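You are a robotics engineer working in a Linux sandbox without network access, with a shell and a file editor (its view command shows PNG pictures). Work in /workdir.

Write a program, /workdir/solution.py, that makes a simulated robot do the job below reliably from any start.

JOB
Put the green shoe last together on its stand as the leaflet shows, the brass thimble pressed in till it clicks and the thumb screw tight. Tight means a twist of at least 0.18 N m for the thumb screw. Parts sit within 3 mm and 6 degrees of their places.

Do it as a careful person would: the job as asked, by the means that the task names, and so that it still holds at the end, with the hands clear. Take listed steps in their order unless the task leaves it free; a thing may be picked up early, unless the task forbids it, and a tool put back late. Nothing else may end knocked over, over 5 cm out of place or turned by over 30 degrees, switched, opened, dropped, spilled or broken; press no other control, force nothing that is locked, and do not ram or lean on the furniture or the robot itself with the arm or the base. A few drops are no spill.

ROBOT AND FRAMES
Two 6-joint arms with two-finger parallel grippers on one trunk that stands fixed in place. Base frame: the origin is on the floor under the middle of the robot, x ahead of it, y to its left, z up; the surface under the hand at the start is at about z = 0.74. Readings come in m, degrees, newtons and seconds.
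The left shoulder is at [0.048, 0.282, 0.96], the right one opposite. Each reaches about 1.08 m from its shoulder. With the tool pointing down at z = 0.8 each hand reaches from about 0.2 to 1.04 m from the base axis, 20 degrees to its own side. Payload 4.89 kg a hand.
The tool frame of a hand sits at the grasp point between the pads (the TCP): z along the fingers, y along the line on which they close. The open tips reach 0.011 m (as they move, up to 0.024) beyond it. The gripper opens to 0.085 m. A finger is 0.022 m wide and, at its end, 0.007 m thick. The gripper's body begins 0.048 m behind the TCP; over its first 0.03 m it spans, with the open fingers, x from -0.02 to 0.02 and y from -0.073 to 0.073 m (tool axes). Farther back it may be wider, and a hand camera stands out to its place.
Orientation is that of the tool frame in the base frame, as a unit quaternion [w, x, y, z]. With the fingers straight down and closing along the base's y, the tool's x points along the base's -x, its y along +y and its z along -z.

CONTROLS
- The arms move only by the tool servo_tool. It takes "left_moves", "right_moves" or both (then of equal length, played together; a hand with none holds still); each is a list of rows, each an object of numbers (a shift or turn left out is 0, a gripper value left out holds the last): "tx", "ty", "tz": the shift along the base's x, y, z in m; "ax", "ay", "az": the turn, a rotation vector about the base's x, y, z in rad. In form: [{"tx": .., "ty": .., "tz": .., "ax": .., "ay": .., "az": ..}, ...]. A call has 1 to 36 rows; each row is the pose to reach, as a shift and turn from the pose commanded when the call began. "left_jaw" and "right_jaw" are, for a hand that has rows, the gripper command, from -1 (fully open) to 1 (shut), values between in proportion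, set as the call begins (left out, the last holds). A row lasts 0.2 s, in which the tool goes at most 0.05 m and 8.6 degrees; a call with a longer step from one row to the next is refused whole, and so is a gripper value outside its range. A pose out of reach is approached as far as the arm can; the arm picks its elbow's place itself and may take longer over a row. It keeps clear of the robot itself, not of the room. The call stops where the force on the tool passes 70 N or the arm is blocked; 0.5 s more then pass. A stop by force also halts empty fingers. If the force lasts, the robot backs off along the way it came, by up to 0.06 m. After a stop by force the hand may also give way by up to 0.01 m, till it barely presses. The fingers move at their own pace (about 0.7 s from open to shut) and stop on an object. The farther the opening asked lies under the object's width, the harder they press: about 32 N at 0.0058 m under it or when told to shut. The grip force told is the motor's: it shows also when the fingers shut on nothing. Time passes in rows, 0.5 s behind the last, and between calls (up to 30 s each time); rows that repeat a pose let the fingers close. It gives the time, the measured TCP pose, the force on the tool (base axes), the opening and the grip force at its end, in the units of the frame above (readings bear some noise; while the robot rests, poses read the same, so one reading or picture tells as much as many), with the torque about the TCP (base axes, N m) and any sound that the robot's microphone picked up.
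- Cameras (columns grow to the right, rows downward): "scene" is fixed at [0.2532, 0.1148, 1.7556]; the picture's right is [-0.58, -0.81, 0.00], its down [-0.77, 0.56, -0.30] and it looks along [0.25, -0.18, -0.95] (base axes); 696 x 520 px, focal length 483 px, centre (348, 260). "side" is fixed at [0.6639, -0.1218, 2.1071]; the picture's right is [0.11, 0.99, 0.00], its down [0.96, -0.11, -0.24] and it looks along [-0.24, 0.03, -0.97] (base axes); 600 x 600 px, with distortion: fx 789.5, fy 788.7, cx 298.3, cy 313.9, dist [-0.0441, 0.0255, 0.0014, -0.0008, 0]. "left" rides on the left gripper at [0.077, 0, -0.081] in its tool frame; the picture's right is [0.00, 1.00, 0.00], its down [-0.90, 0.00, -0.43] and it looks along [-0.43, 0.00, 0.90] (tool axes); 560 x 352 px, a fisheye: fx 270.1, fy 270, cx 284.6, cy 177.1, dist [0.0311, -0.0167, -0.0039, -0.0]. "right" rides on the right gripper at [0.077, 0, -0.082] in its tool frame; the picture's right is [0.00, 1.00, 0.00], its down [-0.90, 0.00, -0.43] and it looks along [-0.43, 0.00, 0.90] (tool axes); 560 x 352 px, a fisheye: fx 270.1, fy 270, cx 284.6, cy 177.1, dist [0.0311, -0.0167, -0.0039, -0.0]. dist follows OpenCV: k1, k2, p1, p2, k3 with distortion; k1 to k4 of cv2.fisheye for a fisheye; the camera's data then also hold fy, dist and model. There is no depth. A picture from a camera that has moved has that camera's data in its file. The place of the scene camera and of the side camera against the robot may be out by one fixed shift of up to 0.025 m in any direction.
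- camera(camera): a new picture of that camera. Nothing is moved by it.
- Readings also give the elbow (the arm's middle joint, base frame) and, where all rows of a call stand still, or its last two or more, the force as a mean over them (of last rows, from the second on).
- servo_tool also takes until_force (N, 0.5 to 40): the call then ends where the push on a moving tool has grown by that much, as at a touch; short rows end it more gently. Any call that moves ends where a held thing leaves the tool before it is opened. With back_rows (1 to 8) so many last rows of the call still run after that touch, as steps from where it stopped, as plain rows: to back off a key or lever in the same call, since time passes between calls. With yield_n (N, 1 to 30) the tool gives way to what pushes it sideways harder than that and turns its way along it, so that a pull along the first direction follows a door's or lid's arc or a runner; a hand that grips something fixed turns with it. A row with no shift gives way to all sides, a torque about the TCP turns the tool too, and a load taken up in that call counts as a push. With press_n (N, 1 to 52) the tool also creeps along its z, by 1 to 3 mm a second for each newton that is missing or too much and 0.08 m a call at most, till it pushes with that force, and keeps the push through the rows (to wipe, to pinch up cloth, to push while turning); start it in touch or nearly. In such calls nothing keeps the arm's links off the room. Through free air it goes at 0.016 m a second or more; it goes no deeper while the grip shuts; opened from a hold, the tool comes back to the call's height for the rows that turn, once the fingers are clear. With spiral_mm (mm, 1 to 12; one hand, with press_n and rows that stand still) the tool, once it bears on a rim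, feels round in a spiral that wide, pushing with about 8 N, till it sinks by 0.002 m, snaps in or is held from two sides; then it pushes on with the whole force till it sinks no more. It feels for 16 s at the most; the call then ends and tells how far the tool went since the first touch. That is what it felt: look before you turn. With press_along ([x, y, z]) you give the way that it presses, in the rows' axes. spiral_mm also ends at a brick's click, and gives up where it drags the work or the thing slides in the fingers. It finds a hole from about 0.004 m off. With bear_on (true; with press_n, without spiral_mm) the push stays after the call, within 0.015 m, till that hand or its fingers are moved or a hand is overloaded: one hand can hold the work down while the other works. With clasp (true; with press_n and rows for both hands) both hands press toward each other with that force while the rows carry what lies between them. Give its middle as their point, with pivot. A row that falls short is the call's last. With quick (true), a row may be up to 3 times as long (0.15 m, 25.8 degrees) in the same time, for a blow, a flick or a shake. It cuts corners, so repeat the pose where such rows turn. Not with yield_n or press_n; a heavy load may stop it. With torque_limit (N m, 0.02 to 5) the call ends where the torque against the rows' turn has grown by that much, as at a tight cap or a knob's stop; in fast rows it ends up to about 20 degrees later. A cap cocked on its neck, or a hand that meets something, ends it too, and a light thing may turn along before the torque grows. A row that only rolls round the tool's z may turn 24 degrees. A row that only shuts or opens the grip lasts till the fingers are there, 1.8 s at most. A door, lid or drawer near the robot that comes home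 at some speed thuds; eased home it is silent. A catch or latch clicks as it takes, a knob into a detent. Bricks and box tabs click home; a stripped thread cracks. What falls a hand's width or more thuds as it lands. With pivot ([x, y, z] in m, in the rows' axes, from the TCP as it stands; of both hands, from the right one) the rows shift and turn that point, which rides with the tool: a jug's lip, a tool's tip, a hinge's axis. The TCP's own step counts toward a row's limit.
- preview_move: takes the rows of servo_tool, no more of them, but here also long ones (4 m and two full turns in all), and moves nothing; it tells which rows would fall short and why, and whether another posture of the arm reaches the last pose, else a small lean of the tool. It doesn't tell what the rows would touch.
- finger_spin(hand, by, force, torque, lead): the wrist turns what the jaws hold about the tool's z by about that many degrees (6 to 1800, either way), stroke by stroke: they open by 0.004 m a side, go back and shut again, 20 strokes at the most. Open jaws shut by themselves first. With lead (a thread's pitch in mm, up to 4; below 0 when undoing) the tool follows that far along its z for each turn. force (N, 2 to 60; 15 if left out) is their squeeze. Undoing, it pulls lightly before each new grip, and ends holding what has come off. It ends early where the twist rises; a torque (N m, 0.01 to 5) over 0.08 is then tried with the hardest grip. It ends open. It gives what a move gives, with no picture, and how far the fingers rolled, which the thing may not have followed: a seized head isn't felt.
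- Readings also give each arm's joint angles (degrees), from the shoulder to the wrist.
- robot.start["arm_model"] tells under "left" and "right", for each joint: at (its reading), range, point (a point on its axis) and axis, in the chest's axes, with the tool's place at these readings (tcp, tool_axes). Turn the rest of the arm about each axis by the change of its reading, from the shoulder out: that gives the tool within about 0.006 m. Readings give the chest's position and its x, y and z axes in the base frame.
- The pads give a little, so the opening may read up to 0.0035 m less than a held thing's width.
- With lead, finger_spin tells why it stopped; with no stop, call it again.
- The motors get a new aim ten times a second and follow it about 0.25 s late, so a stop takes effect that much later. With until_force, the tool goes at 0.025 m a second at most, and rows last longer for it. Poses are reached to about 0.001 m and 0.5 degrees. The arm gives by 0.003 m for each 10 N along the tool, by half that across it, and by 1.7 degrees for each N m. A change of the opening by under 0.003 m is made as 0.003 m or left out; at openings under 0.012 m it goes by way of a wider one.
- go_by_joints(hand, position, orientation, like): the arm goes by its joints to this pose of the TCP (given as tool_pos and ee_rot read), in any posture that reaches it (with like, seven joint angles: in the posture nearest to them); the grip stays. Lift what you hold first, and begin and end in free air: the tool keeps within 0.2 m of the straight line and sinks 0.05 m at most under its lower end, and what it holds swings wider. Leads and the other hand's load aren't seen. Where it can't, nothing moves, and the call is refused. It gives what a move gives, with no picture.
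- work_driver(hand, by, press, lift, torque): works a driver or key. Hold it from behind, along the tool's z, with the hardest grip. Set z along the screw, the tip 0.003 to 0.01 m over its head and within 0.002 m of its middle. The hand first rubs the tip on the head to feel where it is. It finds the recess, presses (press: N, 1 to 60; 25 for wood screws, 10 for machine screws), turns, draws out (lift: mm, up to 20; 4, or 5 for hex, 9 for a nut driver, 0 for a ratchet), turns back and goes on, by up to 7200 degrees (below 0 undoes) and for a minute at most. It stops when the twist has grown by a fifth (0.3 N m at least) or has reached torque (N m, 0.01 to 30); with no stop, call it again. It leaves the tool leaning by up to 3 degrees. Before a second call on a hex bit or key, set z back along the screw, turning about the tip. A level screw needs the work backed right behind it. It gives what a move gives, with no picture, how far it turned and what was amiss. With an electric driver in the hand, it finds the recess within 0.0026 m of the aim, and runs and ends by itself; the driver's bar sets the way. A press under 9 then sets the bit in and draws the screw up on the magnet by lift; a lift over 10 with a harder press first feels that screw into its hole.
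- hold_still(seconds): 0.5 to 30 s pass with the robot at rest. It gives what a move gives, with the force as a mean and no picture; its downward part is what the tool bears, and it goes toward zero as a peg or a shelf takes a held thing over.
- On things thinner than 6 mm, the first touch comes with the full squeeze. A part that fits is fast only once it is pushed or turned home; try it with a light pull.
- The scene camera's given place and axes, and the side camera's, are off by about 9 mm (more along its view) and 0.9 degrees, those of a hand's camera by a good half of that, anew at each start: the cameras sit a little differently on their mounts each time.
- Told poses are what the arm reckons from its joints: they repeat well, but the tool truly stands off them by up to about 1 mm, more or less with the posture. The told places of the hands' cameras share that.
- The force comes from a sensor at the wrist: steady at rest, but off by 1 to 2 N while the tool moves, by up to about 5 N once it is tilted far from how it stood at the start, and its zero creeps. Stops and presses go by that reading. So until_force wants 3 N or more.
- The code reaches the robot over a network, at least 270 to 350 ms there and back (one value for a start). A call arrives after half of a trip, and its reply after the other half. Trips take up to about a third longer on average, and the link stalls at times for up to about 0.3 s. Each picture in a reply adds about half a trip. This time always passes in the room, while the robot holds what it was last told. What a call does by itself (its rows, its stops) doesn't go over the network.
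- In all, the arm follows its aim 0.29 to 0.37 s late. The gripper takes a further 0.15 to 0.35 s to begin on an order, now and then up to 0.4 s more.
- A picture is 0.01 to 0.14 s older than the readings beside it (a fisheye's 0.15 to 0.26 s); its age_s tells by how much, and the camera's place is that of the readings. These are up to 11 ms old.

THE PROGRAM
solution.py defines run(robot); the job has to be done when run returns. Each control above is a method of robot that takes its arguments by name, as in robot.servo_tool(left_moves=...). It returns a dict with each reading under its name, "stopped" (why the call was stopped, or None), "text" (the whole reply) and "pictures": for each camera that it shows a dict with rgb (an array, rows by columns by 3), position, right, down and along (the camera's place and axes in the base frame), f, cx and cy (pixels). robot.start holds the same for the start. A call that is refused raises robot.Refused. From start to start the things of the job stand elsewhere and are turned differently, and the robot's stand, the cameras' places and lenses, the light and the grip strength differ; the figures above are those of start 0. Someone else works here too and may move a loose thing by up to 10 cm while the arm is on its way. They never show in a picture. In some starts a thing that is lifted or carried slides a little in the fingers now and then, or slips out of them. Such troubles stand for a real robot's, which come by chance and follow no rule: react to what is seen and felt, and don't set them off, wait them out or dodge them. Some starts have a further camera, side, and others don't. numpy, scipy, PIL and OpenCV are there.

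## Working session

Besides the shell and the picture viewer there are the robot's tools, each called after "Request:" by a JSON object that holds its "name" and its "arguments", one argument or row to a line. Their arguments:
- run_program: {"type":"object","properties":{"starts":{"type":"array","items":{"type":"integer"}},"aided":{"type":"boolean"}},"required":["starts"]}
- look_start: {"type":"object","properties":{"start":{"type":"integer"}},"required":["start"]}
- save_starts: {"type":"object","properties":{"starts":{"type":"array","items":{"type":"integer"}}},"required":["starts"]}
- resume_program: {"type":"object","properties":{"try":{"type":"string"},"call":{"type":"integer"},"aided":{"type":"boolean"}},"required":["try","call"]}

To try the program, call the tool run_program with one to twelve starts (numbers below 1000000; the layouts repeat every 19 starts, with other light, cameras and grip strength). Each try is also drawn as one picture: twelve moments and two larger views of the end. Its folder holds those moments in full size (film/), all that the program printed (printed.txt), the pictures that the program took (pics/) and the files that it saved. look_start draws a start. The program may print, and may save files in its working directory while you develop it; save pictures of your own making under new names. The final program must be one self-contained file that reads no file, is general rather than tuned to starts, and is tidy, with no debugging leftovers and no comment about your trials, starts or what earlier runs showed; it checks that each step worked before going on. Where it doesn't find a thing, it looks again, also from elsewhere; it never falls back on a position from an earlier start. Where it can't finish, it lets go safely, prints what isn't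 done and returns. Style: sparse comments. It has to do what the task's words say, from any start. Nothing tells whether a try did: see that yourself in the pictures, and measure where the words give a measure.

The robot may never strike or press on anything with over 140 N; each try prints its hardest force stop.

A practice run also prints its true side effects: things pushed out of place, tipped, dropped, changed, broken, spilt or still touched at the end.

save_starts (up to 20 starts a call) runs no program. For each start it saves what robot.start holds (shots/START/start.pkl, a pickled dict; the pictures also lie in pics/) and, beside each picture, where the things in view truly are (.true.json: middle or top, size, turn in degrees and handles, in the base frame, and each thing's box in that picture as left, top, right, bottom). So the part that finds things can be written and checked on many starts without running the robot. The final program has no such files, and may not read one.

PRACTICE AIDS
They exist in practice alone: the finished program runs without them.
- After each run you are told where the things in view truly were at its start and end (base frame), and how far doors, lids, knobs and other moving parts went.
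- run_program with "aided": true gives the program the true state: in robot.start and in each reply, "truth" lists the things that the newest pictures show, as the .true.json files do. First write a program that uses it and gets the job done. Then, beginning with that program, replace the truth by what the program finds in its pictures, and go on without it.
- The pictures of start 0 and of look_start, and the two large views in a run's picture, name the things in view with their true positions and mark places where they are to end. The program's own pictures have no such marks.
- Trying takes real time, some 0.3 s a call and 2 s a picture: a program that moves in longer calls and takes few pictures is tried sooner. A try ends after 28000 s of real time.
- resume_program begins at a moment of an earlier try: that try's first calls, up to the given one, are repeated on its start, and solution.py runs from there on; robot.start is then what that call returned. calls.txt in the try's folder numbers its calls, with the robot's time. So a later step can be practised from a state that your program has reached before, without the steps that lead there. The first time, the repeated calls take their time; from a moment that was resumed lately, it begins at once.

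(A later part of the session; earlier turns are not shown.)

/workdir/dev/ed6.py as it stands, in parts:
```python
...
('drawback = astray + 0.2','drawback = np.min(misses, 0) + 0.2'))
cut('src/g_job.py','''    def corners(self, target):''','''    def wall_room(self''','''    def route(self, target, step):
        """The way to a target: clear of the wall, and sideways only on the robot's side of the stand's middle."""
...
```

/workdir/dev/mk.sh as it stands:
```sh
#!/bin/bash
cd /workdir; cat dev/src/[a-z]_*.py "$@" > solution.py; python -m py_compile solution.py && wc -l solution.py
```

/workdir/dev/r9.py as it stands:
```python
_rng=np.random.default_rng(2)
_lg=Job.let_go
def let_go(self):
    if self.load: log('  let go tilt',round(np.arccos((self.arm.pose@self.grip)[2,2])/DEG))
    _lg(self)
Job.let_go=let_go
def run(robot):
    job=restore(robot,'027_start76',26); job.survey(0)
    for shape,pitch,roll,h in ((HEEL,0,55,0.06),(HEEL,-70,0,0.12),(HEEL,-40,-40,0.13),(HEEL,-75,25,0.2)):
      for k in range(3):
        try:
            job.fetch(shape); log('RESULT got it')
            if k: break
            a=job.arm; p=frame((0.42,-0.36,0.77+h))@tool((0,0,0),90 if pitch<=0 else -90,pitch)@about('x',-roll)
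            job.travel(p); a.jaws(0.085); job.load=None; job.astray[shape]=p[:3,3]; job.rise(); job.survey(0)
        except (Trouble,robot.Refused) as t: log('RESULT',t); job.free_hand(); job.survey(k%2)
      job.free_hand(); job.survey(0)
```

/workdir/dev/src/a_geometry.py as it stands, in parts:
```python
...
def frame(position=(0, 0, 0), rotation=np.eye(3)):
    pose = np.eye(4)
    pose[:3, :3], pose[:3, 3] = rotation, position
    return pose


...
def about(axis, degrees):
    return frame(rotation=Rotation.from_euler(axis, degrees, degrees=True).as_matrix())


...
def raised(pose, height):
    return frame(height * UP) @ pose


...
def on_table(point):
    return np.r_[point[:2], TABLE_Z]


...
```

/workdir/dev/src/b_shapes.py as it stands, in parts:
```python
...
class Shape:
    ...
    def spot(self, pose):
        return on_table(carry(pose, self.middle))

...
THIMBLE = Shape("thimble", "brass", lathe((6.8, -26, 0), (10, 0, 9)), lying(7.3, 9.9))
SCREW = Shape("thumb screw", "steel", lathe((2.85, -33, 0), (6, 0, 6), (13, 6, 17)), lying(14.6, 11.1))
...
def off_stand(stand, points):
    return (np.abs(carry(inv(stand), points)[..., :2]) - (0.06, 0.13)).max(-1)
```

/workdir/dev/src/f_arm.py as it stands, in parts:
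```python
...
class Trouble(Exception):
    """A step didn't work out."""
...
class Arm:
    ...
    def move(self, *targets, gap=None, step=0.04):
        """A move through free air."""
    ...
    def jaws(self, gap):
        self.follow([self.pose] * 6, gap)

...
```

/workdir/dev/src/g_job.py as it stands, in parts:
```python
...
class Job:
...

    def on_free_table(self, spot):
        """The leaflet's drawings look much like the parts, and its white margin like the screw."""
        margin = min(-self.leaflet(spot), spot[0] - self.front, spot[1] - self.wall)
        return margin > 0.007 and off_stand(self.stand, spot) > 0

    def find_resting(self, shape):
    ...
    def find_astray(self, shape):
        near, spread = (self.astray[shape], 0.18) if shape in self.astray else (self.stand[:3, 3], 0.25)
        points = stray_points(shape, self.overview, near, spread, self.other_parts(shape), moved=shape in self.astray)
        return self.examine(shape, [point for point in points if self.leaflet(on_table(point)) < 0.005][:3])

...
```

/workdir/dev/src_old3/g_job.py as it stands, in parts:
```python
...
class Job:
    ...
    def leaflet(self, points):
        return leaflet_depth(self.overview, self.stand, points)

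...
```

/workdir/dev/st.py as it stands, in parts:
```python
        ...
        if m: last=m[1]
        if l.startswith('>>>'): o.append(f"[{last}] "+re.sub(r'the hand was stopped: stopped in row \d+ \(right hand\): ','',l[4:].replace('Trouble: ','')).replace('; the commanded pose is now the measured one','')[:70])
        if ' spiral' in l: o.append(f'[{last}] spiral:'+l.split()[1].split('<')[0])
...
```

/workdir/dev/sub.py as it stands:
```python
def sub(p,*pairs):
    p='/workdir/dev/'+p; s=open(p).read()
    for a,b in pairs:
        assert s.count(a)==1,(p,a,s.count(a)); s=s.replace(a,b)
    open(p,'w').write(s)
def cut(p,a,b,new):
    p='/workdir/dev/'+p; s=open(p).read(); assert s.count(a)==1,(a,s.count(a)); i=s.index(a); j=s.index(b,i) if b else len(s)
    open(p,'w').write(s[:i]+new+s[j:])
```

Request:
{"name": "resume_program", "arguments": {
  "try": "027_start76",
  "call": 72,
  "aided": true
}}

```text
start 76: the program ran to its end; ended at 1155 s after 514 calls; force stops 0; side effects: last heel was dropped, not set down; picture: runs/030_start76/film.png
truly, at the start (base frame, m): last stand middle [0.543, -0.075, 0.757], turned 170.0 degrees; last forepart middle [0.394, -0.321, 0.762], turned 54.0 degrees; last heel middle [0.381, 0.085, 0.77], turned 62.0 degrees; instep block middle [0.343, 0.189, 0.753], turned -136.0 degrees; last thimble middle [0.33, -0.127, 0.749], turned -171.0 degrees; thumb screw middle [0.482, 0.125, 0.749], turned -180.0 degrees; side panel middle [0.507, 0.286, 0.757], turned -90.0 degrees; toe cap middle [0.582, 0.33, 0.757], turned -90.0 degrees; eyestay middle [0.45, 0.33, 0.757], turned 0.0 degrees; overlay board middle [0.495, 0.33, 0.748], turned -90.0 degrees; side panel middle [0.507, 0.374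, 0.757], turned 90.0 degrees; eyestay middle [0.4, 0.33, 0.757], turned 0.0 degrees; leaflet middle [0.763, -0.047, 0.873], turned -93.0 degrees; parts block middle [0.38, -0.04, 0.761], turned -90.0 degrees
truly, at the end (base frame, m): last stand middle [0.543, -0.075, 0.757], turned 170.0 degrees; last forepart middle [0.538, -0.115, 0.78], turned 169.0 degrees; last heel middle [0.5, -0.333, 0.77], turned -135.0 degrees; instep block middle [0.343, 0.189, 0.753], turned -136.0 degrees; last thimble middle [0.33, -0.127, 0.749], turned -171.0 degrees; thumb screw middle [0.482, 0.125, 0.749], turned -180.0 degrees; clamp button middle [0.33, 0.51, 0.746], turned -90.0 degrees; stitching pallet middle [0.49, 0.57, 0.752], turned -90.0 degrees; side panel middle [0.507, 0.374, 0.757], turned 90.0 degrees; eyestay middle [0.4, 0.33, 0.757], turned 0.0 degrees; eyestay middle [0.45, 0.33, 0.757], turned 0.0 degrees; overlay board middle [0.495, 0.33, 0.748], turned -90.0 degrees; toe cap middle [0.582, 0.33, 0.757], turned -90.0 degrees; mesh vamp middle [0.49, 0.82, 0.759], turned -90.0 degrees; side panel middle [0.507, 0.286, 0.757], turned -90.0 degrees; vamp rest middle [0.485, 0.82, 0.748], turned -90.0 degrees
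```

```bash
cd /workdir; grep -v -E "fit |stray_points|lane |  look |search" runs/030_start76/log.txt | cut -c1-150 | head -70
```

```text
  edges [ 0.27 -0.59]
  locate heel sure=0.91 at [386.4  82.4 740. ] yaw 61.3 moved 2
  177s close_on<take_part [] ok=True off=[ 0.1 -0.2  0.3] z=0.7902 F=[0.0, -0.7, 0.8] gap=0.0788 
RESULT got it
  identify heel sure=0.96 middle [ 340.3 -357.4  771.1] tilt 0 views [15, 16, 17, 18, 19] TRUE [0.334, -0.358, 0.77] tilt 0
  locate heel sure=0.96 at [ 340.3 -357.2  740. ] yaw 98.7 moved 0
  261s close_on<take_part [] ok=True off=[0.2 0.2 0.8] z=0.7909 F=[0.2, 0.0, 0.4] gap=0.0788 
RESULT got it
  273s put_down<free_hand [4] ok=False off=[-0.3  0.2  3.7] z=0.7914 F=[0.3, -0.9, -1.5] gap=0.0788 
  let go tilt 0
  identify heel sure=0.98 middle [ 371.8 -321.4  770.8] tilt 0 views [29, 30, 31, 32, 33] TRUE [0.367, -0.317, 0.77] tilt 0
  locate heel sure=0.93 at [ 371.8 -321.3  740. ] yaw 44.7 moved 0
  350s close_on<take_part [] ok=True off=[0.1 0.  0.3] z=0.7911 F=[0.1, -0.5, 0.9] gap=0.0788 
RESULT got it
  362s  [] ok=True off=[0.  0.1 0. ] z=0.8899 F=[0.3, -0.6, -1.9] gap=0.085 heard: thud 
  identify heel sure=0.95 middle [ 421.9 -440.5  771.1] tilt 0 views [43, 44, 45, 46, 47] TRUE [0.416, -0.441, 0.77] tilt 0
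  locate heel sure=0.92 at [ 421.9 -440.5  740. ] yaw 92.2 moved 0
  grasps heel n=181 0.2s [(-10, 2, 0, 56), (-7, 2, 0, 53), (-6, -88, 0, 79), (-6, 92, 0, 79)]
  460s close_on<lay_out [] ok=True off=[0.  0.1 0.1] z=0.7904 F=[0.1, -0.3, 0.7] gap=0.0788 
  468s put_down<lay_out [4] ok=False off=[ 0.3 -0.3  3.4] z=0.7909 F=[0.9, -1.2, -1.3] gap=0.0788 
  let go tilt 1
  locate heel sure=0.94 at [ 413.1 -322.2  740. ] yaw 59.9 moved 1
  493s close_on<take_part [] ok=True off=[0.1 0.  0.1] z=0.7898 F=[-0.5, 0.3, 0.8] gap=0.0788 
RESULT got it
  509s put_down<free_hand [4] ok=False off=[ 0.2 -0.1  3.2] z=0.7906 F=[-0.4, -0.4, -1.0] gap=0.0788 
  let go tilt 1
  identify heel sure=0.98 middle [ 396.3 -287.4  771. ] tilt 0 views [62, 63, 64, 65, 66] TRUE [0.4, -0.292, 0.77] tilt 0
  locate heel sure=0.95 at [ 396.4 -287.6  740. ] yaw -135.0 moved 0
  586s close_on<take_part [] ok=True off=[-0.1  0.1  0.3] z=0.7896 F=[0.2, 0.0, 1.6] gap=0.0788 
RESULT got it
  598s  [] ok=True off=[0. 0. 0.] z=0.9003 F=[-0.4, -0.5, -1.7] gap=0.085 heard: thud 
  identify heel sure=0.96 middle [ 439.8 -459.3  765. ] tilt 108 views [76, 77, 78, 79, 80] TRUE [0.444, -0.456, 0.764] tilt 108
  grasps heel n=169 0.1s [(38, -52, 45, 79), (41, -52, 45, 79), (44, -52, 45, 79), (45, -52, 45, 79)]
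  664s close_on<lay_out [6] ok=False off=[-3.9  4.7 22.9] z=0.7865 F=[-0.4, -0.4, 0.5] gap=0.085 
RESULT something is in the way to the heel
  identify heel sure=0.94 middle [ 440.3 -459.   765. ] tilt 108 views [88, 89, 90, 91, 92] TRUE [0.445, -0.456, 0.764] tilt 108
  grasps heel n=169 0.1s [(38, -52, 45, 79), (41, -52, 45, 79), (44, -52, 45, 79), (45, -52, 45, 79)]
  732s close_on<lay_out [] ok=True off=[0.2 0.  0.2] z=0.7731 F=[1.3, -1.1, 0.9] gap=0.0601 
  740s put_down<lay_out [4] ok=False off=[0.  0.  3.1] z=0.7736 F=[-0.2, -1.2, 1.0] gap=0.0601 
  let go tilt 104
  locate heel sure=0.17 at [ 433.2 -312.6  740. ] yaw 163.6 moved 9
  identify heel sure=0.90 middle [ 433.8 -323.   764.8] tilt 107 views [94, 95, 96, 97, 98] TRUE [0.435, -0.317, 0.764] tilt 108
  grasps heel n=169 0.1s [(38, -15, 45, 79), (41, -15, 45, 79), (44, -15, 45, 79), (45, -15, 45, 79)]
  793s close_on<lay_out [] ok=True off=[ 0.2 -0.1  0.2] z=0.7620 F=[0.4, 0.0, 1.7] gap=0.0788 
  803s put_down<lay_out [4] ok=False off=[-0.3  0.2  3.4] z=0.7985 F=[-0.2, -0.8, -1.5] gap=0.0788 
  let go tilt 23
  locate heel sure=0.98 at [ 416.2 -288.8  740. ] yaw -91.2 moved 2
  829s close_on<take_part [] ok=True off=[0.  0.  0.1] z=0.7897 F=[-0.7, -0.9, 1.6] gap=0.0788 
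RESULT got it
  846s put_down<free_hand [4] ok=False off=[0.1 0.1 3.1] z=0.7901 F=[0.0, -0.3, -0.4] gap=0.0788 
  let go tilt 1
  identify heel sure=0.97 middle [ 396.  -268.   771.1] tilt 0 views [108, 109, 110, 111, 112] TRUE [0.391, -0.264, 0.77] tilt 0
  locate heel sure=0.94 at [ 396.2 -268.   740. ] yaw 45.0 moved 0
  923s close_on<take_part [] ok=True off=[-0.1  0.   0.2] z=0.7901 F=[-1.0, -1.2, 1.4] gap=0.0788 
RESULT got it
  934s  [] ok=True off=[0. 0. 0.] z=0.9702 F=[0.0, -1.9, -1.1] gap=0.085 heard: thud 
  identify heel sure=0.95 middle [ 564.6 -525.3  765.2] tilt 107 views [122, 123, 124, 125, 126] TRUE [0.563, -0.531, 0.764] tilt 107
  grasps heel n=169 0.1s [(48, -14, 30, 79), (51, -14, 30, 79), (54, -14, 30, 79), (55, -14, 30, 79)]
  1005s close_on<lay_out [] ok=True off=[0.1 0.  0.1] z=0.7740 F=[0.1, -1.5, 0.8] gap=0.0601 
  1015s put_down<lay_out [4] ok=False off=[ 0.3 -0.1  2.7] z=0.7753 F=[-0.5, -1.4, 0.7] gap=0.0601 
  let go tilt 98
  locate heel sure=0.28 at [ 537.  -326.9  740. ] yaw -163.0 moved 2
  identify heel sure=0.92 middle [ 540.2 -325.4  765.3] tilt 107 views [128, 129, 130, 131, 132] TRUE [0.542, -0.331, 0.764] tilt 107
  grasps heel n=169 0.1s [(38, 24, 45, 79), (41, 24, 45, 79), (44, 24, 45, 79), (45, 24, 45, 79)]
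  1067s close_on<lay_out [] ok=True off=[-0.6 -0.9 -0.2] z=0.7623 F=[0.5, -1.4, 1.2] gap=0.0788 
  1080s put_down<lay_out [4] ok=False off=[-0.3 -0.7  4.1] z=0.7973 F=[-0.4, -1.2, -0.2] gap=0.0788 
  let go tilt 22
  locate heel sure=0.89 at [ 513.3 -339.3  740. ] yaw 86.2 moved 12
  1104s close_on<take_part [] ok=True off=[0.  0.  0.2] z=0.7902 F=[-0.8, -0.9, 1.6] gap=0.0788 
RESULT got it
```

```bash
cd /workdir/dev; sed -i "s/'027_start76',26/'027_start76',19/; s/in ((HEEL.*):$/in ((FOREPART,-75,0,0.2),(FOREPART,-60,50,0.16),(FOREPART,-85,0,0.28)):/" r9.py; grep -n "for shape" r9.py; ./mk.sh dev/hooks.py dev/r9.py
```

```text
9:    for shape,pitch,roll,h in ((FOREPART,-75,0,0.2),(FOREPART,-60,50,0.16),(FOREPART,-85,0,0.28)):
1670 solution.py
```

Request:
{"name": "resume_program", "arguments": {
  "try": "027_start76",
  "call": 44,
  "aided": true
}}

```text
start 76: the program ran to its end; ended at 869 s after 406 calls; force stops 0; side effects: last fore on the floor; last fore was dropped, not set down; picture: runs/031_start76/film.png
truly, at the start (base frame, m): last stand middle [0.543, -0.075, 0.757], turned 170.0 degrees; last forepart middle [0.394, -0.321, 0.762], turned 54.0 degrees; last heel middle [0.381, 0.085, 0.77], turned 62.0 degrees; instep block middle [0.343, 0.189, 0.753], turned -136.0 degrees; last thimble middle [0.33, -0.127, 0.749], turned -171.0 degrees; thumb screw middle [0.482, 0.125, 0.749], turned -180.0 degrees; side panel middle [0.507, 0.286, 0.757], turned -90.0 degrees; toe cap middle [0.582, 0.33, 0.757], turned -90.0 degrees; eyestay middle [0.45, 0.33, 0.757], turned 0.0 degrees; overlay board middle [0.495, 0.33, 0.748], turned -90.0 degrees; side panel middle [0.507, 0.374, 0.757], turned 90.0 degrees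; eyestay middle [0.4, 0.33, 0.757], turned 0.0 degrees; leaflet middle [0.763, -0.047, 0.873], turned -93.0 degrees; parts block middle [0.38, -0.04, 0.761], turned -90.0 degrees
truly, at the end (base frame, m): last stand middle [0.543, -0.075, 0.757], turned 170.0 degrees; last forepart middle [0.041, -0.506, 0.017], turned 80.0 degrees; last heel middle [0.381, 0.085, 0.77], turned 62.0 degrees; instep block middle [0.343, 0.189, 0.753], turned -136.0 degrees; last thimble middle [0.35, -0.103, 0.749], turned -162.0 degrees; thumb screw middle [0.482, 0.125, 0.749], turned -180.0 degrees; clamp button middle [0.33, 0.51, 0.746], turned -90.0 degrees; stitching pallet middle [0.49, 0.57, 0.752], turned -90.0 degrees; side panel middle [0.507, 0.374, 0.757], turned 90.0 degrees; eyestay middle [0.4, 0.33, 0.757], turned 0.0 degrees; eyestay middle [0.45, 0.33, 0.757], turned 0.0 degrees; overlay board middle [0.495, 0.33, 0.748], turned -90.0 degrees; toe cap middle [0.582, 0.33, 0.757], turned -90.0 degrees; mesh vamp middle [0.49, 0.82, 0.759], turned -90.0 degrees; side panel middle [0.507, 0.286, 0.757], turned -90.0 degrees; vamp rest middle [0.485, 0.82, 0.748], turned -90.0 degrees
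```

```bash
cd /workdir; grep -v -E "fit |stray_points|lane |  look |search|ok=True|sure=0.9" runs/031_start76/log.txt | cut -c1-150 | head -60
```

```text
  edges [ 0.27 -0.59]
RESULT got it
  identify forepart sure=0.83 middle [ 527.8 -263.6  757.8] tilt 162 views [15, 16, 17, 18, 19] TRUE [0.527, -0.264, 0.757] tilt 162
  grasps forepart n=175 0.2s [(92, 42, 45, 57), (95, 42, 45, 55), (98, 42, 45, 54), (99, 42, 45, 60)]
  212s put_down<lay_out [4] ok=False off=[-0.1  0.2  2.5] z=0.8200 F=[0.0, -1.1, -3.7] gap=0.0807 
  let go tilt 77
RESULT got it
  253s put_down<free_hand [4] ok=False off=[-0.5 -0.1  2.9] z=0.7583 F=[0.2, -0.2, -1.4] gap=0.08 
  let go tilt 0
RESULT got it
  identify forepart sure=0.88 middle [ 573.4 -277.5  757.8] tilt 161 views [44, 45, 46, 47, 48] TRUE [0.573, -0.278, 0.757] tilt 161
  grasps forepart n=92 0.1s [(91, 29, 45, 57), (94, 29, 45, 55), (97, 29, 45, 54), (98, 29, 45, 59)]
  428s put_down<lay_out [4] ok=False off=[ 0.1 -0.4  1.9] z=0.8587 F=[-0.2, -1.4, -0.7] gap=0.0562 
  let go tilt 61
  locate forepart sure=0.86 at [ 539.5 -280.2  740. ] yaw 179.5 moved 0
RESULT got it
  481s put_down<free_hand [4] ok=False off=[0.2 0.4 2.9] z=0.7591 F=[0.1, -0.5, -1.1] gap=0.0796 
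  let go tilt 0
  locate forepart sure=0.89 at [ 496.3 -326.9  740. ] yaw -44.8 moved 0
RESULT got it
  identify forepart sure=0.08 middle [ 191.2 -382.3  780.5] tilt 101 views [73, 74, 75] TRUE [0.041, -0.506, 0.017] tilt 161
  identify forepart sure=0.03 middle [ 219.7 -317.   819.5] tilt 87 views [76, 77, 78, 79, 80] TRUE [0.041, -0.506, 0.017] tilt 161
  identify forepart sure=0.00 middle [195.2 -23.6 780.2] tilt 123 views [81, 82, 83, 84, 85] TRUE [0.041, -0.506, 0.017] tilt 161
  locate forepart sure=0.31 at [387.   60.3 740. ] yaw 28.1 moved 51
  locate forepart sure=0.54 at [410.7  48.4 740. ] yaw 73.3 moved 126
RESULT the forepart wasn't found
  identify forepart sure=0.01 middle [ 207.  -400.8  793.7] tilt 135 views [95, 96, 97, 98, 99] TRUE [0.041, -0.506, 0.017] tilt 161
  identify forepart sure=0.04 middle [ 184.6 -247.4  796.8] tilt 74 views [100, 101, 102, 103, 104] TRUE [0.041, -0.506, 0.017] tilt 161
  identify forepart sure=0.06 middle [178.4  75.6 796.5] tilt 73 views [105, 106, 107, 108, 109] TRUE [0.041, -0.506, 0.017] tilt 161
  locate forepart sure=0.30 at [387.6  60.3 740. ] yaw 29.4 moved 52
  locate forepart sure=0.32 at [389.3  60.6 740. ] yaw -152.3 moved 110
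RESULT the forepart wasn't found
```

```bash
cd /workdir/dev; python - <<'E'
from sub import *
sub('src/g_job.py',
('''    def on_free_table(self, spot):
        """The leaflet's drawings look much like the parts, and its white margin like the screw."""
        margin = min(-self.leaflet(spot), spot[0] - self.front, spot[1] - self.wall)
        return margin > 0.007 and off_stand(self.stand, spot) > 0
''','''    def margin(self, point):
        """How far a point lies inside the table's edges and before the leaflet, whose drawings look like the parts."""
        return min(-self.leaflet(on_table(point)), point[0] - self.front, point[1] - self.wall)

    def on_free_table(self, spot):
        return self.margin(spot) > 0.007 and off_stand(self.stand, spot) > 0
'''),
('if self.leaflet(on_table(point)) < 0.005][:3]','if self.margin(point) > -0.005][:3]'))
E
cat > r7.py <<'E'
_convey=Job.convey; _D={THIMBLE:0,SCREW:0}; _rng=np.random.default_rng()
def convey(self,target):
    s=self.load
    if s not in _D or sys._getframe(1).f_code.co_name!='set_pin' or _D[s]>=2: return _convey(self,target)
    _D[s]+=1
    p=frame((_rng.uniform(-0.045,0.005),_rng.uniform(-0.04,0.04),0.0))@target@about('y',_rng.uniform(0,20))
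    if _rng.random()<0.25: p=frame((_rng.uniform(-0.004,0.004),_rng.uniform(-0.004,0.004),-0.005))@target
    _convey(self,p); self.arm.jaws(0.04); self.arm.move(raised(p,0.05)); self.arm.jaws(0); self.arm.reply['stopped']='left the tool'; raise Trouble('DROP')
Job.convey=convey
MOST_TROUBLES=11
E
./mk.sh dev/hooks.py dev/r7.py
```

```text
1665 solution.py
```

Request:
{"name": "run_program", "arguments": {
  "starts": [86,87,88,89,90,91],
  "aided": true
}}

```text
start 86: the program ran to its end; ended at 1171 s after 444 calls; force stops 0; side effects: none; picture: runs/032_start86/film.png
truly, at the start (base frame, m): last stand middle [0.483, -0.05, 0.757], turned 159.0 degrees; last forepart middle [0.34, -0.291, 0.762], turned 55.0 degrees; last heel middle [0.352, 0.142, 0.77], turned -93.0 degrees; instep block middle [0.484, 0.183, 0.753], turned 85.0 degrees; last thimble middle [0.379, 0.252, 0.752], turned 27.0 degrees; thumb screw middle [0.249, 0.057, 0.749], turned 176.0 degrees; leaflet middle [0.734, 0.57, 0.873], turned -90.0 degrees; toe cap middle [0.52, 0.348, 0.757], turned -87.0 degrees; side panel middle [0.443, 0.388, 0.757], turned 93.0 degrees; leaflet middle [0.702, 0.08, 0.873], turned -90.0 degrees; side panel middle [0.447, 0.3, 0.757], turned -87.0 degrees; parts block middle [0.33, -0.04, 0.761], turned -90.0 degrees; overlay board middle [0.433, 0.344, 0.748], turned -87.0 degrees; eyestay middle [0.388, 0.341, 0.757], turned 3.0 degrees; stitching pallet middle [0.44, 0.57, 0.752], turned -90.0 degrees
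truly, at the end (base frame, m): last stand middle [0.483, -0.05, 0.757], turned 159.0 degrees; last forepart middle [0.471, -0.087, 0.78], turned 160.0 degrees; last heel middle [0.506, 0.011, 0.788], turned 160.0 degrees; instep block middle [0.482, -0.047, 0.804], turned 160.0 degrees; last thimble middle [0.507, 0.014, 0.81], turned -179.0 degrees; thumb screw middle [0.483, -0.041, 0.809], turned 113.0 degrees; stitching pallet middle [0.44, 0.57, 0.752], turned -90.0 degrees; side panel middle [0.443, 0.388, 0.757], turned 93.0 degrees; parts block middle [0.328, -0.04, 0.761], turned -88.0 degrees; eyestay middle [0.388, 0.341, 0.757], turned 3.0 degrees; eyestay middle [0.338, 0.339, 0.757], turned 3.0 degrees; overlay board middle [0.433, 0.344, 0.748], turned -87.0 degrees; toe cap middle [0.52, 0.348, 0.757], turned -87.0 degrees; side panel middle [0.447, 0.3, 0.757], turned -87.0 degrees; leaflet middle [0.734, 0.57, 0.873], turned -90.0 degrees; mesh vamp middle [0.44, 0.82, 0.759], turned -90.0 degrees
The last is put together.

start 87: the program ran to its end; ended at 2045 s after 1004 calls; force stops 1, the hardest at 70 N; side effects: none; picture: runs/032_start87/film.png
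truly, at the start (base frame, m): last stand middle [0.475, -0.09, 0.757], turned -180.0 degrees; last forepart middle [0.447, -0.348, 0.762], turned -56.0 degrees; last heel middle [0.341, 0.093, 0.77], turned -74.0 degrees; instep block middle [0.494, 0.104, 0.753], turned 56.0 degrees; last thimble middle [0.297, 0.012, 0.749], turned -117.0 degrees; thumb screw middle [0.279, -0.176, 0.749], turned 102.0 degrees; toe cap middle [0.532, 0.28, 0.757], turned -90.0 degrees; side panel middle [0.457, 0.236, 0.757], turned -90.0 degrees; side panel middle [0.457, 0.324, 0.757], turned 90.0 degrees; overlay board middle [0.445, 0.28, 0.748], turned -90.0 degrees; eyestay middle [0.4, 0.28, 0.757], turned 0.0 degrees; leaflet middle [0.733, 0.52, 0.873], turned -90.0 degrees; leaflet middle [0.719, -0.093, 0.873], turned -91.0 degrees; eyestay middle [0.35, 0.28, 0.757], turned 0.0 degrees; stitching pallet middle [0.44, 0.52, 0.752], turned -90.0 degrees
truly, at the end (base frame, m): last stand middle [0.475, -0.09, 0.757], turned -180.0 degrees; last forepart middle [0.476, -0.127, 0.78], turned 179.0 degrees; last heel middle [0.477, -0.022, 0.788], turned 177.0 degrees; instep block middle [0.473, -0.085, 0.804], turned 177.0 degrees; last thimble middle [0.478, -0.019, 0.81], turned -52.0 degrees; thumb screw middle [0.621, -0.609, 0.749], turned -99.0 degrees; stitching pallet middle [0.44, 0.52, 0.752], turned -90.0 degrees; parts block middle [0.33, -0.09, 0.761], turned -90.0 degrees; clamp button middle [0.28, 0.46, 0.746], turned -90.0 degrees; mesh vamp middle [0.44, 0.77, 0.759], turned -90.0 degrees; side panel middle [0.457, 0.324, 0.757], turned 90.0 degrees; vamp rest middle [0.435, 0.77, 0.748], turned -90.0 degrees; leaflet middle [0.733, 0.52, 0.873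], turned -90.0 degrees; eyestay middle [0.4, 0.28, 0.757], turned 0.0 degrees; eyestay middle [0.35, 0.28, 0.757], turned 0.0 degrees; overlay board middle [0.445, 0.28, 0.748], turned -90.0 degrees
Not done: thumb screw tight, last centred on the stand

start 88: the program ran to its end; ended at 1476 s after 574 calls; force stops 0; side effects: none; picture: runs/032_start88/film.png
truly, at the start (base frame, m): last stand middle [0.502, -0.113, 0.757], turned -172.0 degrees; last forepart middle [0.378, -0.428, 0.762], turned -25.0 degrees; last heel middle [0.352, 0.015, 0.77], turned -84.0 degrees; instep block middle [0.501, 0.086, 0.753], turned 101.0 degrees; last thimble middle [0.409, 0.109, 0.749], turned -37.0 degrees; thumb screw middle [0.531, -0.323, 0.749], turned -5.0 degrees; leaflet middle [0.722, -0.188, 0.873], turned -91.0 degrees; side panel middle [0.507, 0.186, 0.757], turned -90.0 degrees; toe cap middle [0.582, 0.23, 0.757], turned -90.0 degrees; eyestay middle [0.45, 0.23, 0.757], turned 0.0 degrees; side panel middle [0.507, 0.274, 0.757], turned 90.0 degrees; overlay board middle [0.495, 0.23, 0.748], turned -90.0 degrees; eyestay middle [0.4, 0.23, 0.757], turned 0.0 degrees; stitching pallet middle [0.49, 0.47, 0.752], turned -90.0 degrees; clamp button middle [0.33, 0.41, 0.746], turned -90.0 degrees; parts block middle [0.38, -0.14, 0.761], turned -90.0 degrees
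truly, at the end (base frame, m): last stand middle [0.502, -0.113, 0.757], turned -172.0 degrees; last forepart middle [0.51, -0.153, 0.78], turned -173.0 degrees; last heel middle [0.494, -0.049, 0.788], turned -172.0 degrees; instep block middle [0.502, -0.112, 0.804], turned -173.0 degrees; last thimble middle [0.494, -0.046, 0.81], turned -131.0 degrees; thumb screw middle [0.499, -0.106, 0.809], turned 100.0 degrees; parts block middle [0.374, -0.14, 0.761], turned -89.0 degrees; stitching pallet middle [0.49, 0.47, 0.752], turned -90.0 degrees; clamp button middle [0.33, 0.41, 0.746], turned -90.0 degrees; mesh vamp middle [0.49, 0.72, 0.759], turned -90.0 degrees; vamp rest middle [0.485, 0.72, 0.748], turned -90.0 degrees; leaflet middle [0.722, -0.188, 0.873], turned -91.0 degrees; side panel middle [0.507, 0.274, 0.757], turned 90.0 degrees; eyestay middle [0.4, 0.23, 0.757], turned 0.0 degrees; eyestay middle [0.45, 0.23, 0.757], turned 0.0 degrees
The last is put together.

start 89: the program ran to its end; ended at 1630 s after 657 calls; force stops 0; side effects: none; picture: runs/032_start89/film.png
truly, at the start (base frame, m): last stand middle [0.552, -0.09, 0.757], turned 6.0 degrees; last forepart middle [0.403, -0.371, 0.762], turned 175.0 degrees; last heel middle [0.353, 0.114, 0.77], turned -135.0 degrees; instep block middle [0.502, 0.113, 0.753], turned -154.0 degrees; last thimble middle [0.424, -0.144, 0.749], turned -32.0 degrees; thumb screw middle [0.43, 0.019, 0.749], turned 55.0 degrees; toe cap middle [0.582, 0.33, 0.757], turned -90.0 degrees; side panel middle [0.507, 0.286, 0.757], turned -90.0 degrees; leaflet middle [0.761, -0.019, 0.873], turned -91.0 degrees; side panel middle [0.507, 0.374, 0.757], turned 90.0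 degrees; overlay board middle [0.495, 0.33, 0.748], turned -90.0 degrees; eyestay middle [0.45, 0.33, 0.757], turned 0.0 degrees; leaflet middle [0.784, 0.57, 0.873], turned -90.0 degrees; eyestay middle [0.4, 0.33, 0.757], turned 0.0 degrees
truly, at the end (base frame, m): last stand middle [0.552, -0.09, 0.757], turned 6.0 degrees; last forepart middle [0.546, -0.051, 0.78], turned 5.0 degrees; last heel middle [0.558, -0.156, 0.788], turned 6.0 degrees; instep block middle [0.553, -0.092, 0.804], turned 6.0 degrees; last thimble middle [0.558, -0.159, 0.81], turned 56.0 degrees; thumb screw middle [0.555, -0.098, 0.809], turned -152.0 degrees; clamp button middle [0.33, 0.51, 0.746], turned -90.0 degrees; stitching pallet middle [0.49, 0.57, 0.752], turned -90.0 degrees; parts block middle [0.38, -0.04, 0.761], turned -90.0 degrees; side panel middle [0.507, 0.374, 0.757], turned 90.0 degrees; eyestay middle [0.4, 0.33, 0.757], turned 0.0 degrees; eyestay middle [0.45, 0.33, 0.757], turned 0.0 degrees; overlay board middle [0.495, 0.33, 0.748], turned -90.0 degrees; toe cap middle [0.582, 0.33, 0.757], turned -90.0 degrees; mesh vamp middle [0.49, 0.82, 0.759], turned -90.0 degrees; side panel middle [0.507, 0.286, 0.757], turned -90.0 degrees
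The last is put together.

start 90: the program ran to its end; ended at 1292 s after 533 calls; force stops 0; side effects: none; picture: runs/032_start90/film.png
truly, at the start (base frame, m): last stand middle [0.527, -0.061, 0.757], turned 169.0 degrees; last forepart middle [0.462, -0.32, 0.762], turned -156.0 degrees; last heel middle [0.371, 0.119, 0.77], turned -69.0 degrees; instep block middle [0.515, 0.133, 0.753], turned 114.0 degrees; last thimble middle [0.321, -0.191, 0.749], turned 175.0 degrees; thumb screw middle [0.637, 0.148, 0.749], turned 53.0 degrees; leaflet middle [0.736, -0.14, 0.873], turned -92.0 degrees; side panel middle [0.507, 0.286, 0.757], turned -90.0 degrees; toe cap middle [0.582, 0.33, 0.757], turned -90.0 degrees; overlay board middle [0.495, 0.33, 0.748], turned -90.0 degrees; eyestay middle [0.45, 0.33, 0.757], turned 0.0 degrees; side panel middle [0.507, 0.374, 0.757], turned 90.0 degrees; parts block middle [0.38, -0.04, 0.761], turned -90.0 degrees; eyestay middle [0.4, 0.33, 0.757], turned 0.0 degrees
truly, at the end (base frame, m): last stand middle [0.527, -0.061, 0.757], turned 169.0 degrees; last forepart middle [0.522, -0.1, 0.78], turned 170.0 degrees; last heel middle [0.54, 0.004, 0.788], turned 168.0 degrees; instep block middle [0.526, -0.059, 0.804], turned 170.0 degrees; last thimble middle [0.541, 0.007, 0.81], turned 115.0 degrees; thumb screw middle [0.526, -0.052, 0.809], turned 99.0 degrees; clamp button middle [0.33, 0.51, 0.746], turned -90.0 degrees; stitching pallet middle [0.49, 0.57, 0.752], turned -90.0 degrees; parts block middle [0.38, -0.04, 0.761], turned -90.0 degrees; side panel middle [0.507, 0.374, 0.757], turned 90.0 degrees; eyestay middle [0.4, 0.33, 0.757], turned 0.0 degrees;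 eyestay middle [0.45, 0.33, 0.757], turned 0.0 degrees; overlay board middle [0.495, 0.33, 0.748], turned -90.0 degrees; leaflet middle [0.736, -0.14, 0.873], turned -92.0 degrees; toe cap middle [0.582, 0.33, 0.757], turned -90.0 degrees; mesh vamp middle [0.49, 0.82, 0.759], turned -90.0 degrees
The last is put together.

start 91: the program ran to its end; ended at 1125 s after 441 calls; force stops 0; side effects: none; picture: runs/032_start91/film.png
truly, at the start (base frame, m): last stand middle [0.531, -0.056, 0.757], turned 9.0 degrees; last forepart middle [0.435, -0.296, 0.762], turned 140.0 degrees; last heel middle [0.421, 0.164, 0.77], turned -96.0 degrees; instep block middle [0.52, 0.171, 0.753], turned 168.0 degrees; last thimble middle [0.4, -0.152, 0.749], turned -45.0 degrees; thumb screw middle [0.35, 0.094, 0.749], turned -114.0 degrees; leaflet middle [0.747, -0.075, 0.873], turned -84.0 degrees; side panel middle [0.507, 0.286, 0.757], turned -90.0 degrees; toe cap middle [0.582, 0.33, 0.757], turned -90.0 degrees; eyestay middle [0.45, 0.33, 0.757], turned 0.0 degrees; overlay board middle [0.495, 0.33, 0.748], turned -90.0 degrees; side panel middle [0.507, 0.374, 0.757], turned 90.0 degrees; eyestay middle [0.4, 0.33, 0.757], turned 0.0 degrees; parts block middle [0.38, -0.04, 0.761], turned -90.0 degrees
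truly, at the end (base frame, m): last stand middle [0.531, -0.056, 0.757], turned 9.0 degrees; last forepart middle [0.523, -0.018, 0.78], turned 9.0 degrees; last heel middle [0.542, -0.12, 0.788], turned 10.0 degrees; instep block middle [0.534, -0.059, 0.804], turned 10.0 degrees; last thimble middle [0.542, -0.124, 0.81], turned 118.0 degrees; thumb screw middle [0.535, -0.064, 0.809], turned 178.0 degrees; clamp button middle [0.33, 0.51, 0.746], turned -90.0 degrees; stitching pallet middle [0.49, 0.57, 0.752], turned -90.0 degrees; parts block middle [0.38, -0.04, 0.761], turned -90.0 degrees; side panel middle [0.507, 0.374, 0.757], turned 90.0 degrees; eyestay middle [0.4, 0.33, 0.757], turned 0.0 degrees; eyestay middle [0.45, 0.33, 0.757], turned 0.0 degrees; overlay board middle [0.495, 0.33, 0.748], turned -90.0 degrees; toe cap middle [0.582, 0.33, 0.757], turned -90.0 degrees; mesh vamp middle [0.49, 0.82, 0.759], turned -90.0 degrees; side panel middle [0.507, 0.286, 0.757], turned -90.0 degrees
The last is put together.
```

```bash
cd /workdir/runs; for s in 86 88 89 90 91; do echo "== $s"; grep -E "Trouble|identify|leant" 032_start$s/log.txt | sed -E 's/views \[[^]]*\]//; s/the hand was stopped: stopped in row//' | cut -c1-125; done
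```

```text
== 86
>>> Trouble: DROP
  identify thimble sure=0.94 middle [378.4  95.2 750.1] tilt 81  TRUE [0.379, 0.094, 0.749] tilt 82
>>> Trouble: DROP
  identify thimble sure=0.89 middle [589.6 -61.1 751.3] tilt 89  TRUE [0.59, -0.062, 0.75] tilt 89
>>> Trouble: DROP
  identify thumb screw sure=1.00 middle [483.1 -40.2 811.5] tilt 0  TRUE [0.484, -0.041, 0.815] tilt 0
>>> Trouble: the thumb screw doesn't get tight
== 88
>>> Trouble: DROP
  identify thimble sure=0.98 middle [386.9  42.1 749.5] tilt 81  TRUE [0.386, 0.042, 0.749] tilt 82
>>> Trouble: DROP
  identify thimble sure=0.96 middle [624.7   4.5 758.7] tilt 25  TRUE [0.624, 0.004, 0.758] tilt 25
>>> Trouble: DROP
  identify thumb screw sure=0.76 middle [ 412.7 -175.   765. ] tilt 180  TRUE [0.413, -0.176, 0.765] tilt 180
>>> Trouble: DROP
  identify thumb screw sure=0.48 middle [ 442.8 -136.9  759.2] tilt 104  TRUE [0.443, -0.138, 0.76] tilt 110
  identify thumb screw sure=0.48 middle [698.7 270.4 765. ] tilt 180  TRUE [0.443, -0.138, 0.76] tilt 110
  identify thumb screw sure=0.36 middle [584.6 166.7 781.7] tilt 156  TRUE [0.443, -0.138, 0.76] tilt 110
== 89
>>> Trouble: DROP
  identify thimble sure=0.92 middle [ 374.8 -133.3  750.3] tilt 84  TRUE [0.375, -0.132, 0.749] tilt 82
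>>> Trouble: DROP
  identify thimble sure=0.83 middle [ 465.4 -228.7  749.2] tilt 81  TRUE [0.466, -0.228, 0.749] tilt 82
>>> Trouble: DROP
  identify thumb screw sure=0.84 middle [ 434.2 -136.   765. ] tilt 180  TRUE [0.435, -0.134, 0.765] tilt 180
>>> Trouble: the thumb screw doesn't lie handy
  identify thumb screw sure=0.60 middle [ 372.2 -232.1  749.6] tilt 78  TRUE [0.373, -0.231, 0.749] tilt 76
>>> Trouble: DROP
  identify thumb screw sure=0.62 middle [ 389.7 -157.7  749.2] tilt 77  TRUE [0.39, -0.156, 0.749] tilt 75
== 90
>>> Trouble: DROP
  identify thimble sure=0.80 middle [409.1  26.4 750.5] tilt 83  TRUE [0.409, 0.026, 0.749] tilt 82
>>> Trouble: DROP
  identify thimble sure=0.97 middle [498.  -20.  777.2] tilt 3  TRUE [0.498, -0.021, 0.776] tilt 1
>>> Trouble: the hand can't reach its aim
  identify thimble sure=0.98 middle [409.   83.9 750.2] tilt 81  TRUE [0.409, 0.083, 0.749] tilt 82
>>> Trouble: DROP
  identify thumb screw sure=0.67 middle [407.6  49.3 750.4] tilt 74  TRUE [0.407, 0.049, 0.749] tilt 75
>>> Trouble: DROP
  identify thumb screw sure=1.00 middle [526.2 -53.1 811.4] tilt 0  TRUE [0.526, -0.054, 0.815] tilt 0
== 91
>>> Trouble: DROP
  identify thimble sure=0.86 middle [445.2  -7.7 749.7] tilt 83  TRUE [0.445, -0.007, 0.749] tilt 82
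>>> Trouble: DROP
  identify thimble sure=0.85 middle [ 398.5 -116.8  750.2] tilt 83  TRUE [0.399, -0.116, 0.749] tilt 82
>>> Trouble: DROP
  identify thumb screw sure=1.00 middle [537.3 -64.  811. ] tilt 0  TRUE [0.537, -0.064, 0.815] tilt 0
```

```bash
cd /workdir/runs; grep -E "Trouble|identify|leant|ok=False|grasps|lane" 032_start87/log.txt | sed -E 's/views \[[^]]*\]//; s/the hand was stopped: stopped in row//' | cut -c1-170 | sed -n 4,48p
```

```text
  264s lower_home<g [6] ok=False off=[0.7 0.5 8.3] z=0.8199 F=[-0.2, 0.8, 0.7] gap=0.046 
  274s lower_home<g [10] spiral ok=False off=[-1.1  6.2 -5. ] z=0.8149 F=[0.2, -1.1, 0.7] gap=0.0455 the right tool went since the first touch: [-0.0007, 0.0062, -0.0048]
>>> Trouble: DROP
  identify thimble sure=0.97 middle [589.4 -15.  750.3] tilt 81  TRUE [0.589, -0.014, 0.749] tilt 82
  lane from [590. -15.] to [344.  60.] yaw 55 room 0.073 hands 632 0.2s
  grasps thimble n=630 0.4s [(1, -105, 0, 22), (8, -105, 0, 22), (11, -105, 15, 23), (12, -105, 0, 25)]
  481s put_down<lay_out [4] ok=False off=[0.2 0.6 2. ] z=0.7703 F=[0.5, 0.4, 0.7] gap=0.0224 
>>> Trouble: DROP
  identify thimble sure=0.94 middle [281.7  32.6 750.8] tilt 82  TRUE [0.281, 0.033, 0.749] tilt 82
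  640s head_height<g [4] ok=False off=[-0.3  0.6  5.2] z=0.8523 F=[0.1, 0.5, 1.1] gap=0.0 
  lane from [ 279. -177.] to [ 324. -220.] yaw -55 room 0.072 hands 741 0.2s
  grasps thumb screw n=567 0.3s [(-5, -1, 0, 28), (-3, 19, 0, 26), (-3, 19, 0, 26), (-2, -1, 0, 28)]
  723s put_down<lay_out [4] ok=False off=[ 0.5 -0.4  1.9] z=0.7676 F=[0.5, 0.0, 0.5] gap=0.0268 
>>> Trouble: DROP
  identify thumb screw sure=0.34 middle [622.9 -27.  760.8] tilt 91  TRUE [0.621, -0.609, 0.749] tilt 75
  identify thumb screw sure=0.49 middle [631.5 -44.8 749.1] tilt 75  TRUE [0.621, -0.609, 0.749] tilt 75
  identify thumb screw sure=0.40 middle [652.6 321.2 770.3] tilt 151  TRUE [0.621, -0.609, 0.749] tilt 75
  lane from [632. -45.] to [344.  40.] yaw 90 room 0.069 hands 670 0.2s
  grasps thumb screw n=756 0.4s [(363, 0, 15, 52), (385, 0, 0, 52), (429, 0, 0, 52), (435, 0, 15, 52)]
  911s close_on<lay_out [6] ok=False off=[-2.8  1.1 12.3] z=0.7749 F=[1.0, -0.3, -1.6] gap=0.0632 
>>> Trouble: something is in the way to the thumb screw
  identify thumb screw sure=0.49 middle [635.9 -45.1 749.1] tilt 75  TRUE [0.621, -0.609, 0.749] tilt 75
  identify thumb screw sure=0.38 middle [634.1  21.8 749.1] tilt 75  TRUE [0.621, -0.609, 0.749] tilt 75
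  identify thumb screw sure=0.39 middle [622.7 -38.3 766.9] tilt 128  TRUE [0.621, -0.609, 0.749] tilt 75
  lane from [636. -45.] to [344.  60.] yaw 55 room 0.070 hands 632 0.2s
  grasps thumb screw n=756 0.4s [(427, 0, 15, 52), (460, 0, 0, 52), (490, 0, 30, 52), (498, 0, 15, 52)]
  1051s travel<lay_out [] ok=False off=[ 0.  -0.1 22.6] z=0.8168 F=[-1.0, -2.6, 0.1] gap=0.0632 stops so far: 1, the hardest at 70 N stopped in row 25 (right hand): the f
>>> Trouble:  25 (right hand): the force on the tool passed its limit at 70 N (the readings are from after the stop); the commanded pose is now the measured one
  identify thumb screw sure=0.47 middle [634.8 -44.8 749.1] tilt 75  TRUE [0.621, -0.609, 0.749] tilt 75
  identify thumb screw sure=0.37 middle [628.1 -32.4 756.2] tilt 76  TRUE [0.621, -0.609, 0.749] tilt 75
  lane from [635. -45.] to [344.  40.] yaw 90 room 0.069 hands 670 0.2s
  grasps thumb screw n=756 0.4s [(428, 0, 15, 52), (453, 0, 0, 52), (496, 0, 0, 52), (499, 0, 15, 52)]
  1164s close_on<lay_out [6] ok=False off=[-4.6  5.1 22.3] z=0.7928 F=[1.3, 0.1, -0.8] gap=0.0416 stops so far: 1, the hardest at 70 N 
>>> Trouble: something is in the way to the thumb screw
  identify thumb screw sure=0.40 middle [637.6 -34.9 763.9] tilt 107  TRUE [0.621, -0.609, 0.749] tilt 75
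  identify thumb screw sure=0.29 middle [411.9 262.9 852.2] tilt 97  TRUE [0.621, -0.609, 0.749] tilt 75
  identify thumb screw sure=0.36 middle [524.6 234.3 779.5] tilt 109  TRUE [0.621, -0.609, 0.749] tilt 75
  lane from [638. -35.] to [344.  60.] yaw 55 room 0.070 hands 632 0.2s
  grasps thumb screw n=756 0.4s [(310, 8, 15, 52), (315, 8, 0, 52), (350, 8, 0, 52), (353, 8, 30, 52)]
>>> Trouble: the fingers missed the thumb screw
  identify thumb screw sure=0.26 middle [628.4  58.9 782.8] tilt 110  TRUE [0.621, -0.609, 0.749] tilt 75
  identify thumb screw sure=0.37 middle [637.1 -33.7 765.1] tilt 102  TRUE [0.621, -0.609, 0.749] tilt 75
  identify thumb screw sure=0.33 middle [665.1 316.4 809. ] tilt 48  TRUE [0.621, -0.609, 0.749] tilt 75
  lane from [637. -34.] to [344.  40.] yaw 90 room 0.069 hands 670 0.2s
  grasps thumb screw n=756 0.4s [(258, 4, 0, 52), (265, 4, 15, 52), (294, 4, 0, 52), (309, 4, 15, 52)]
```

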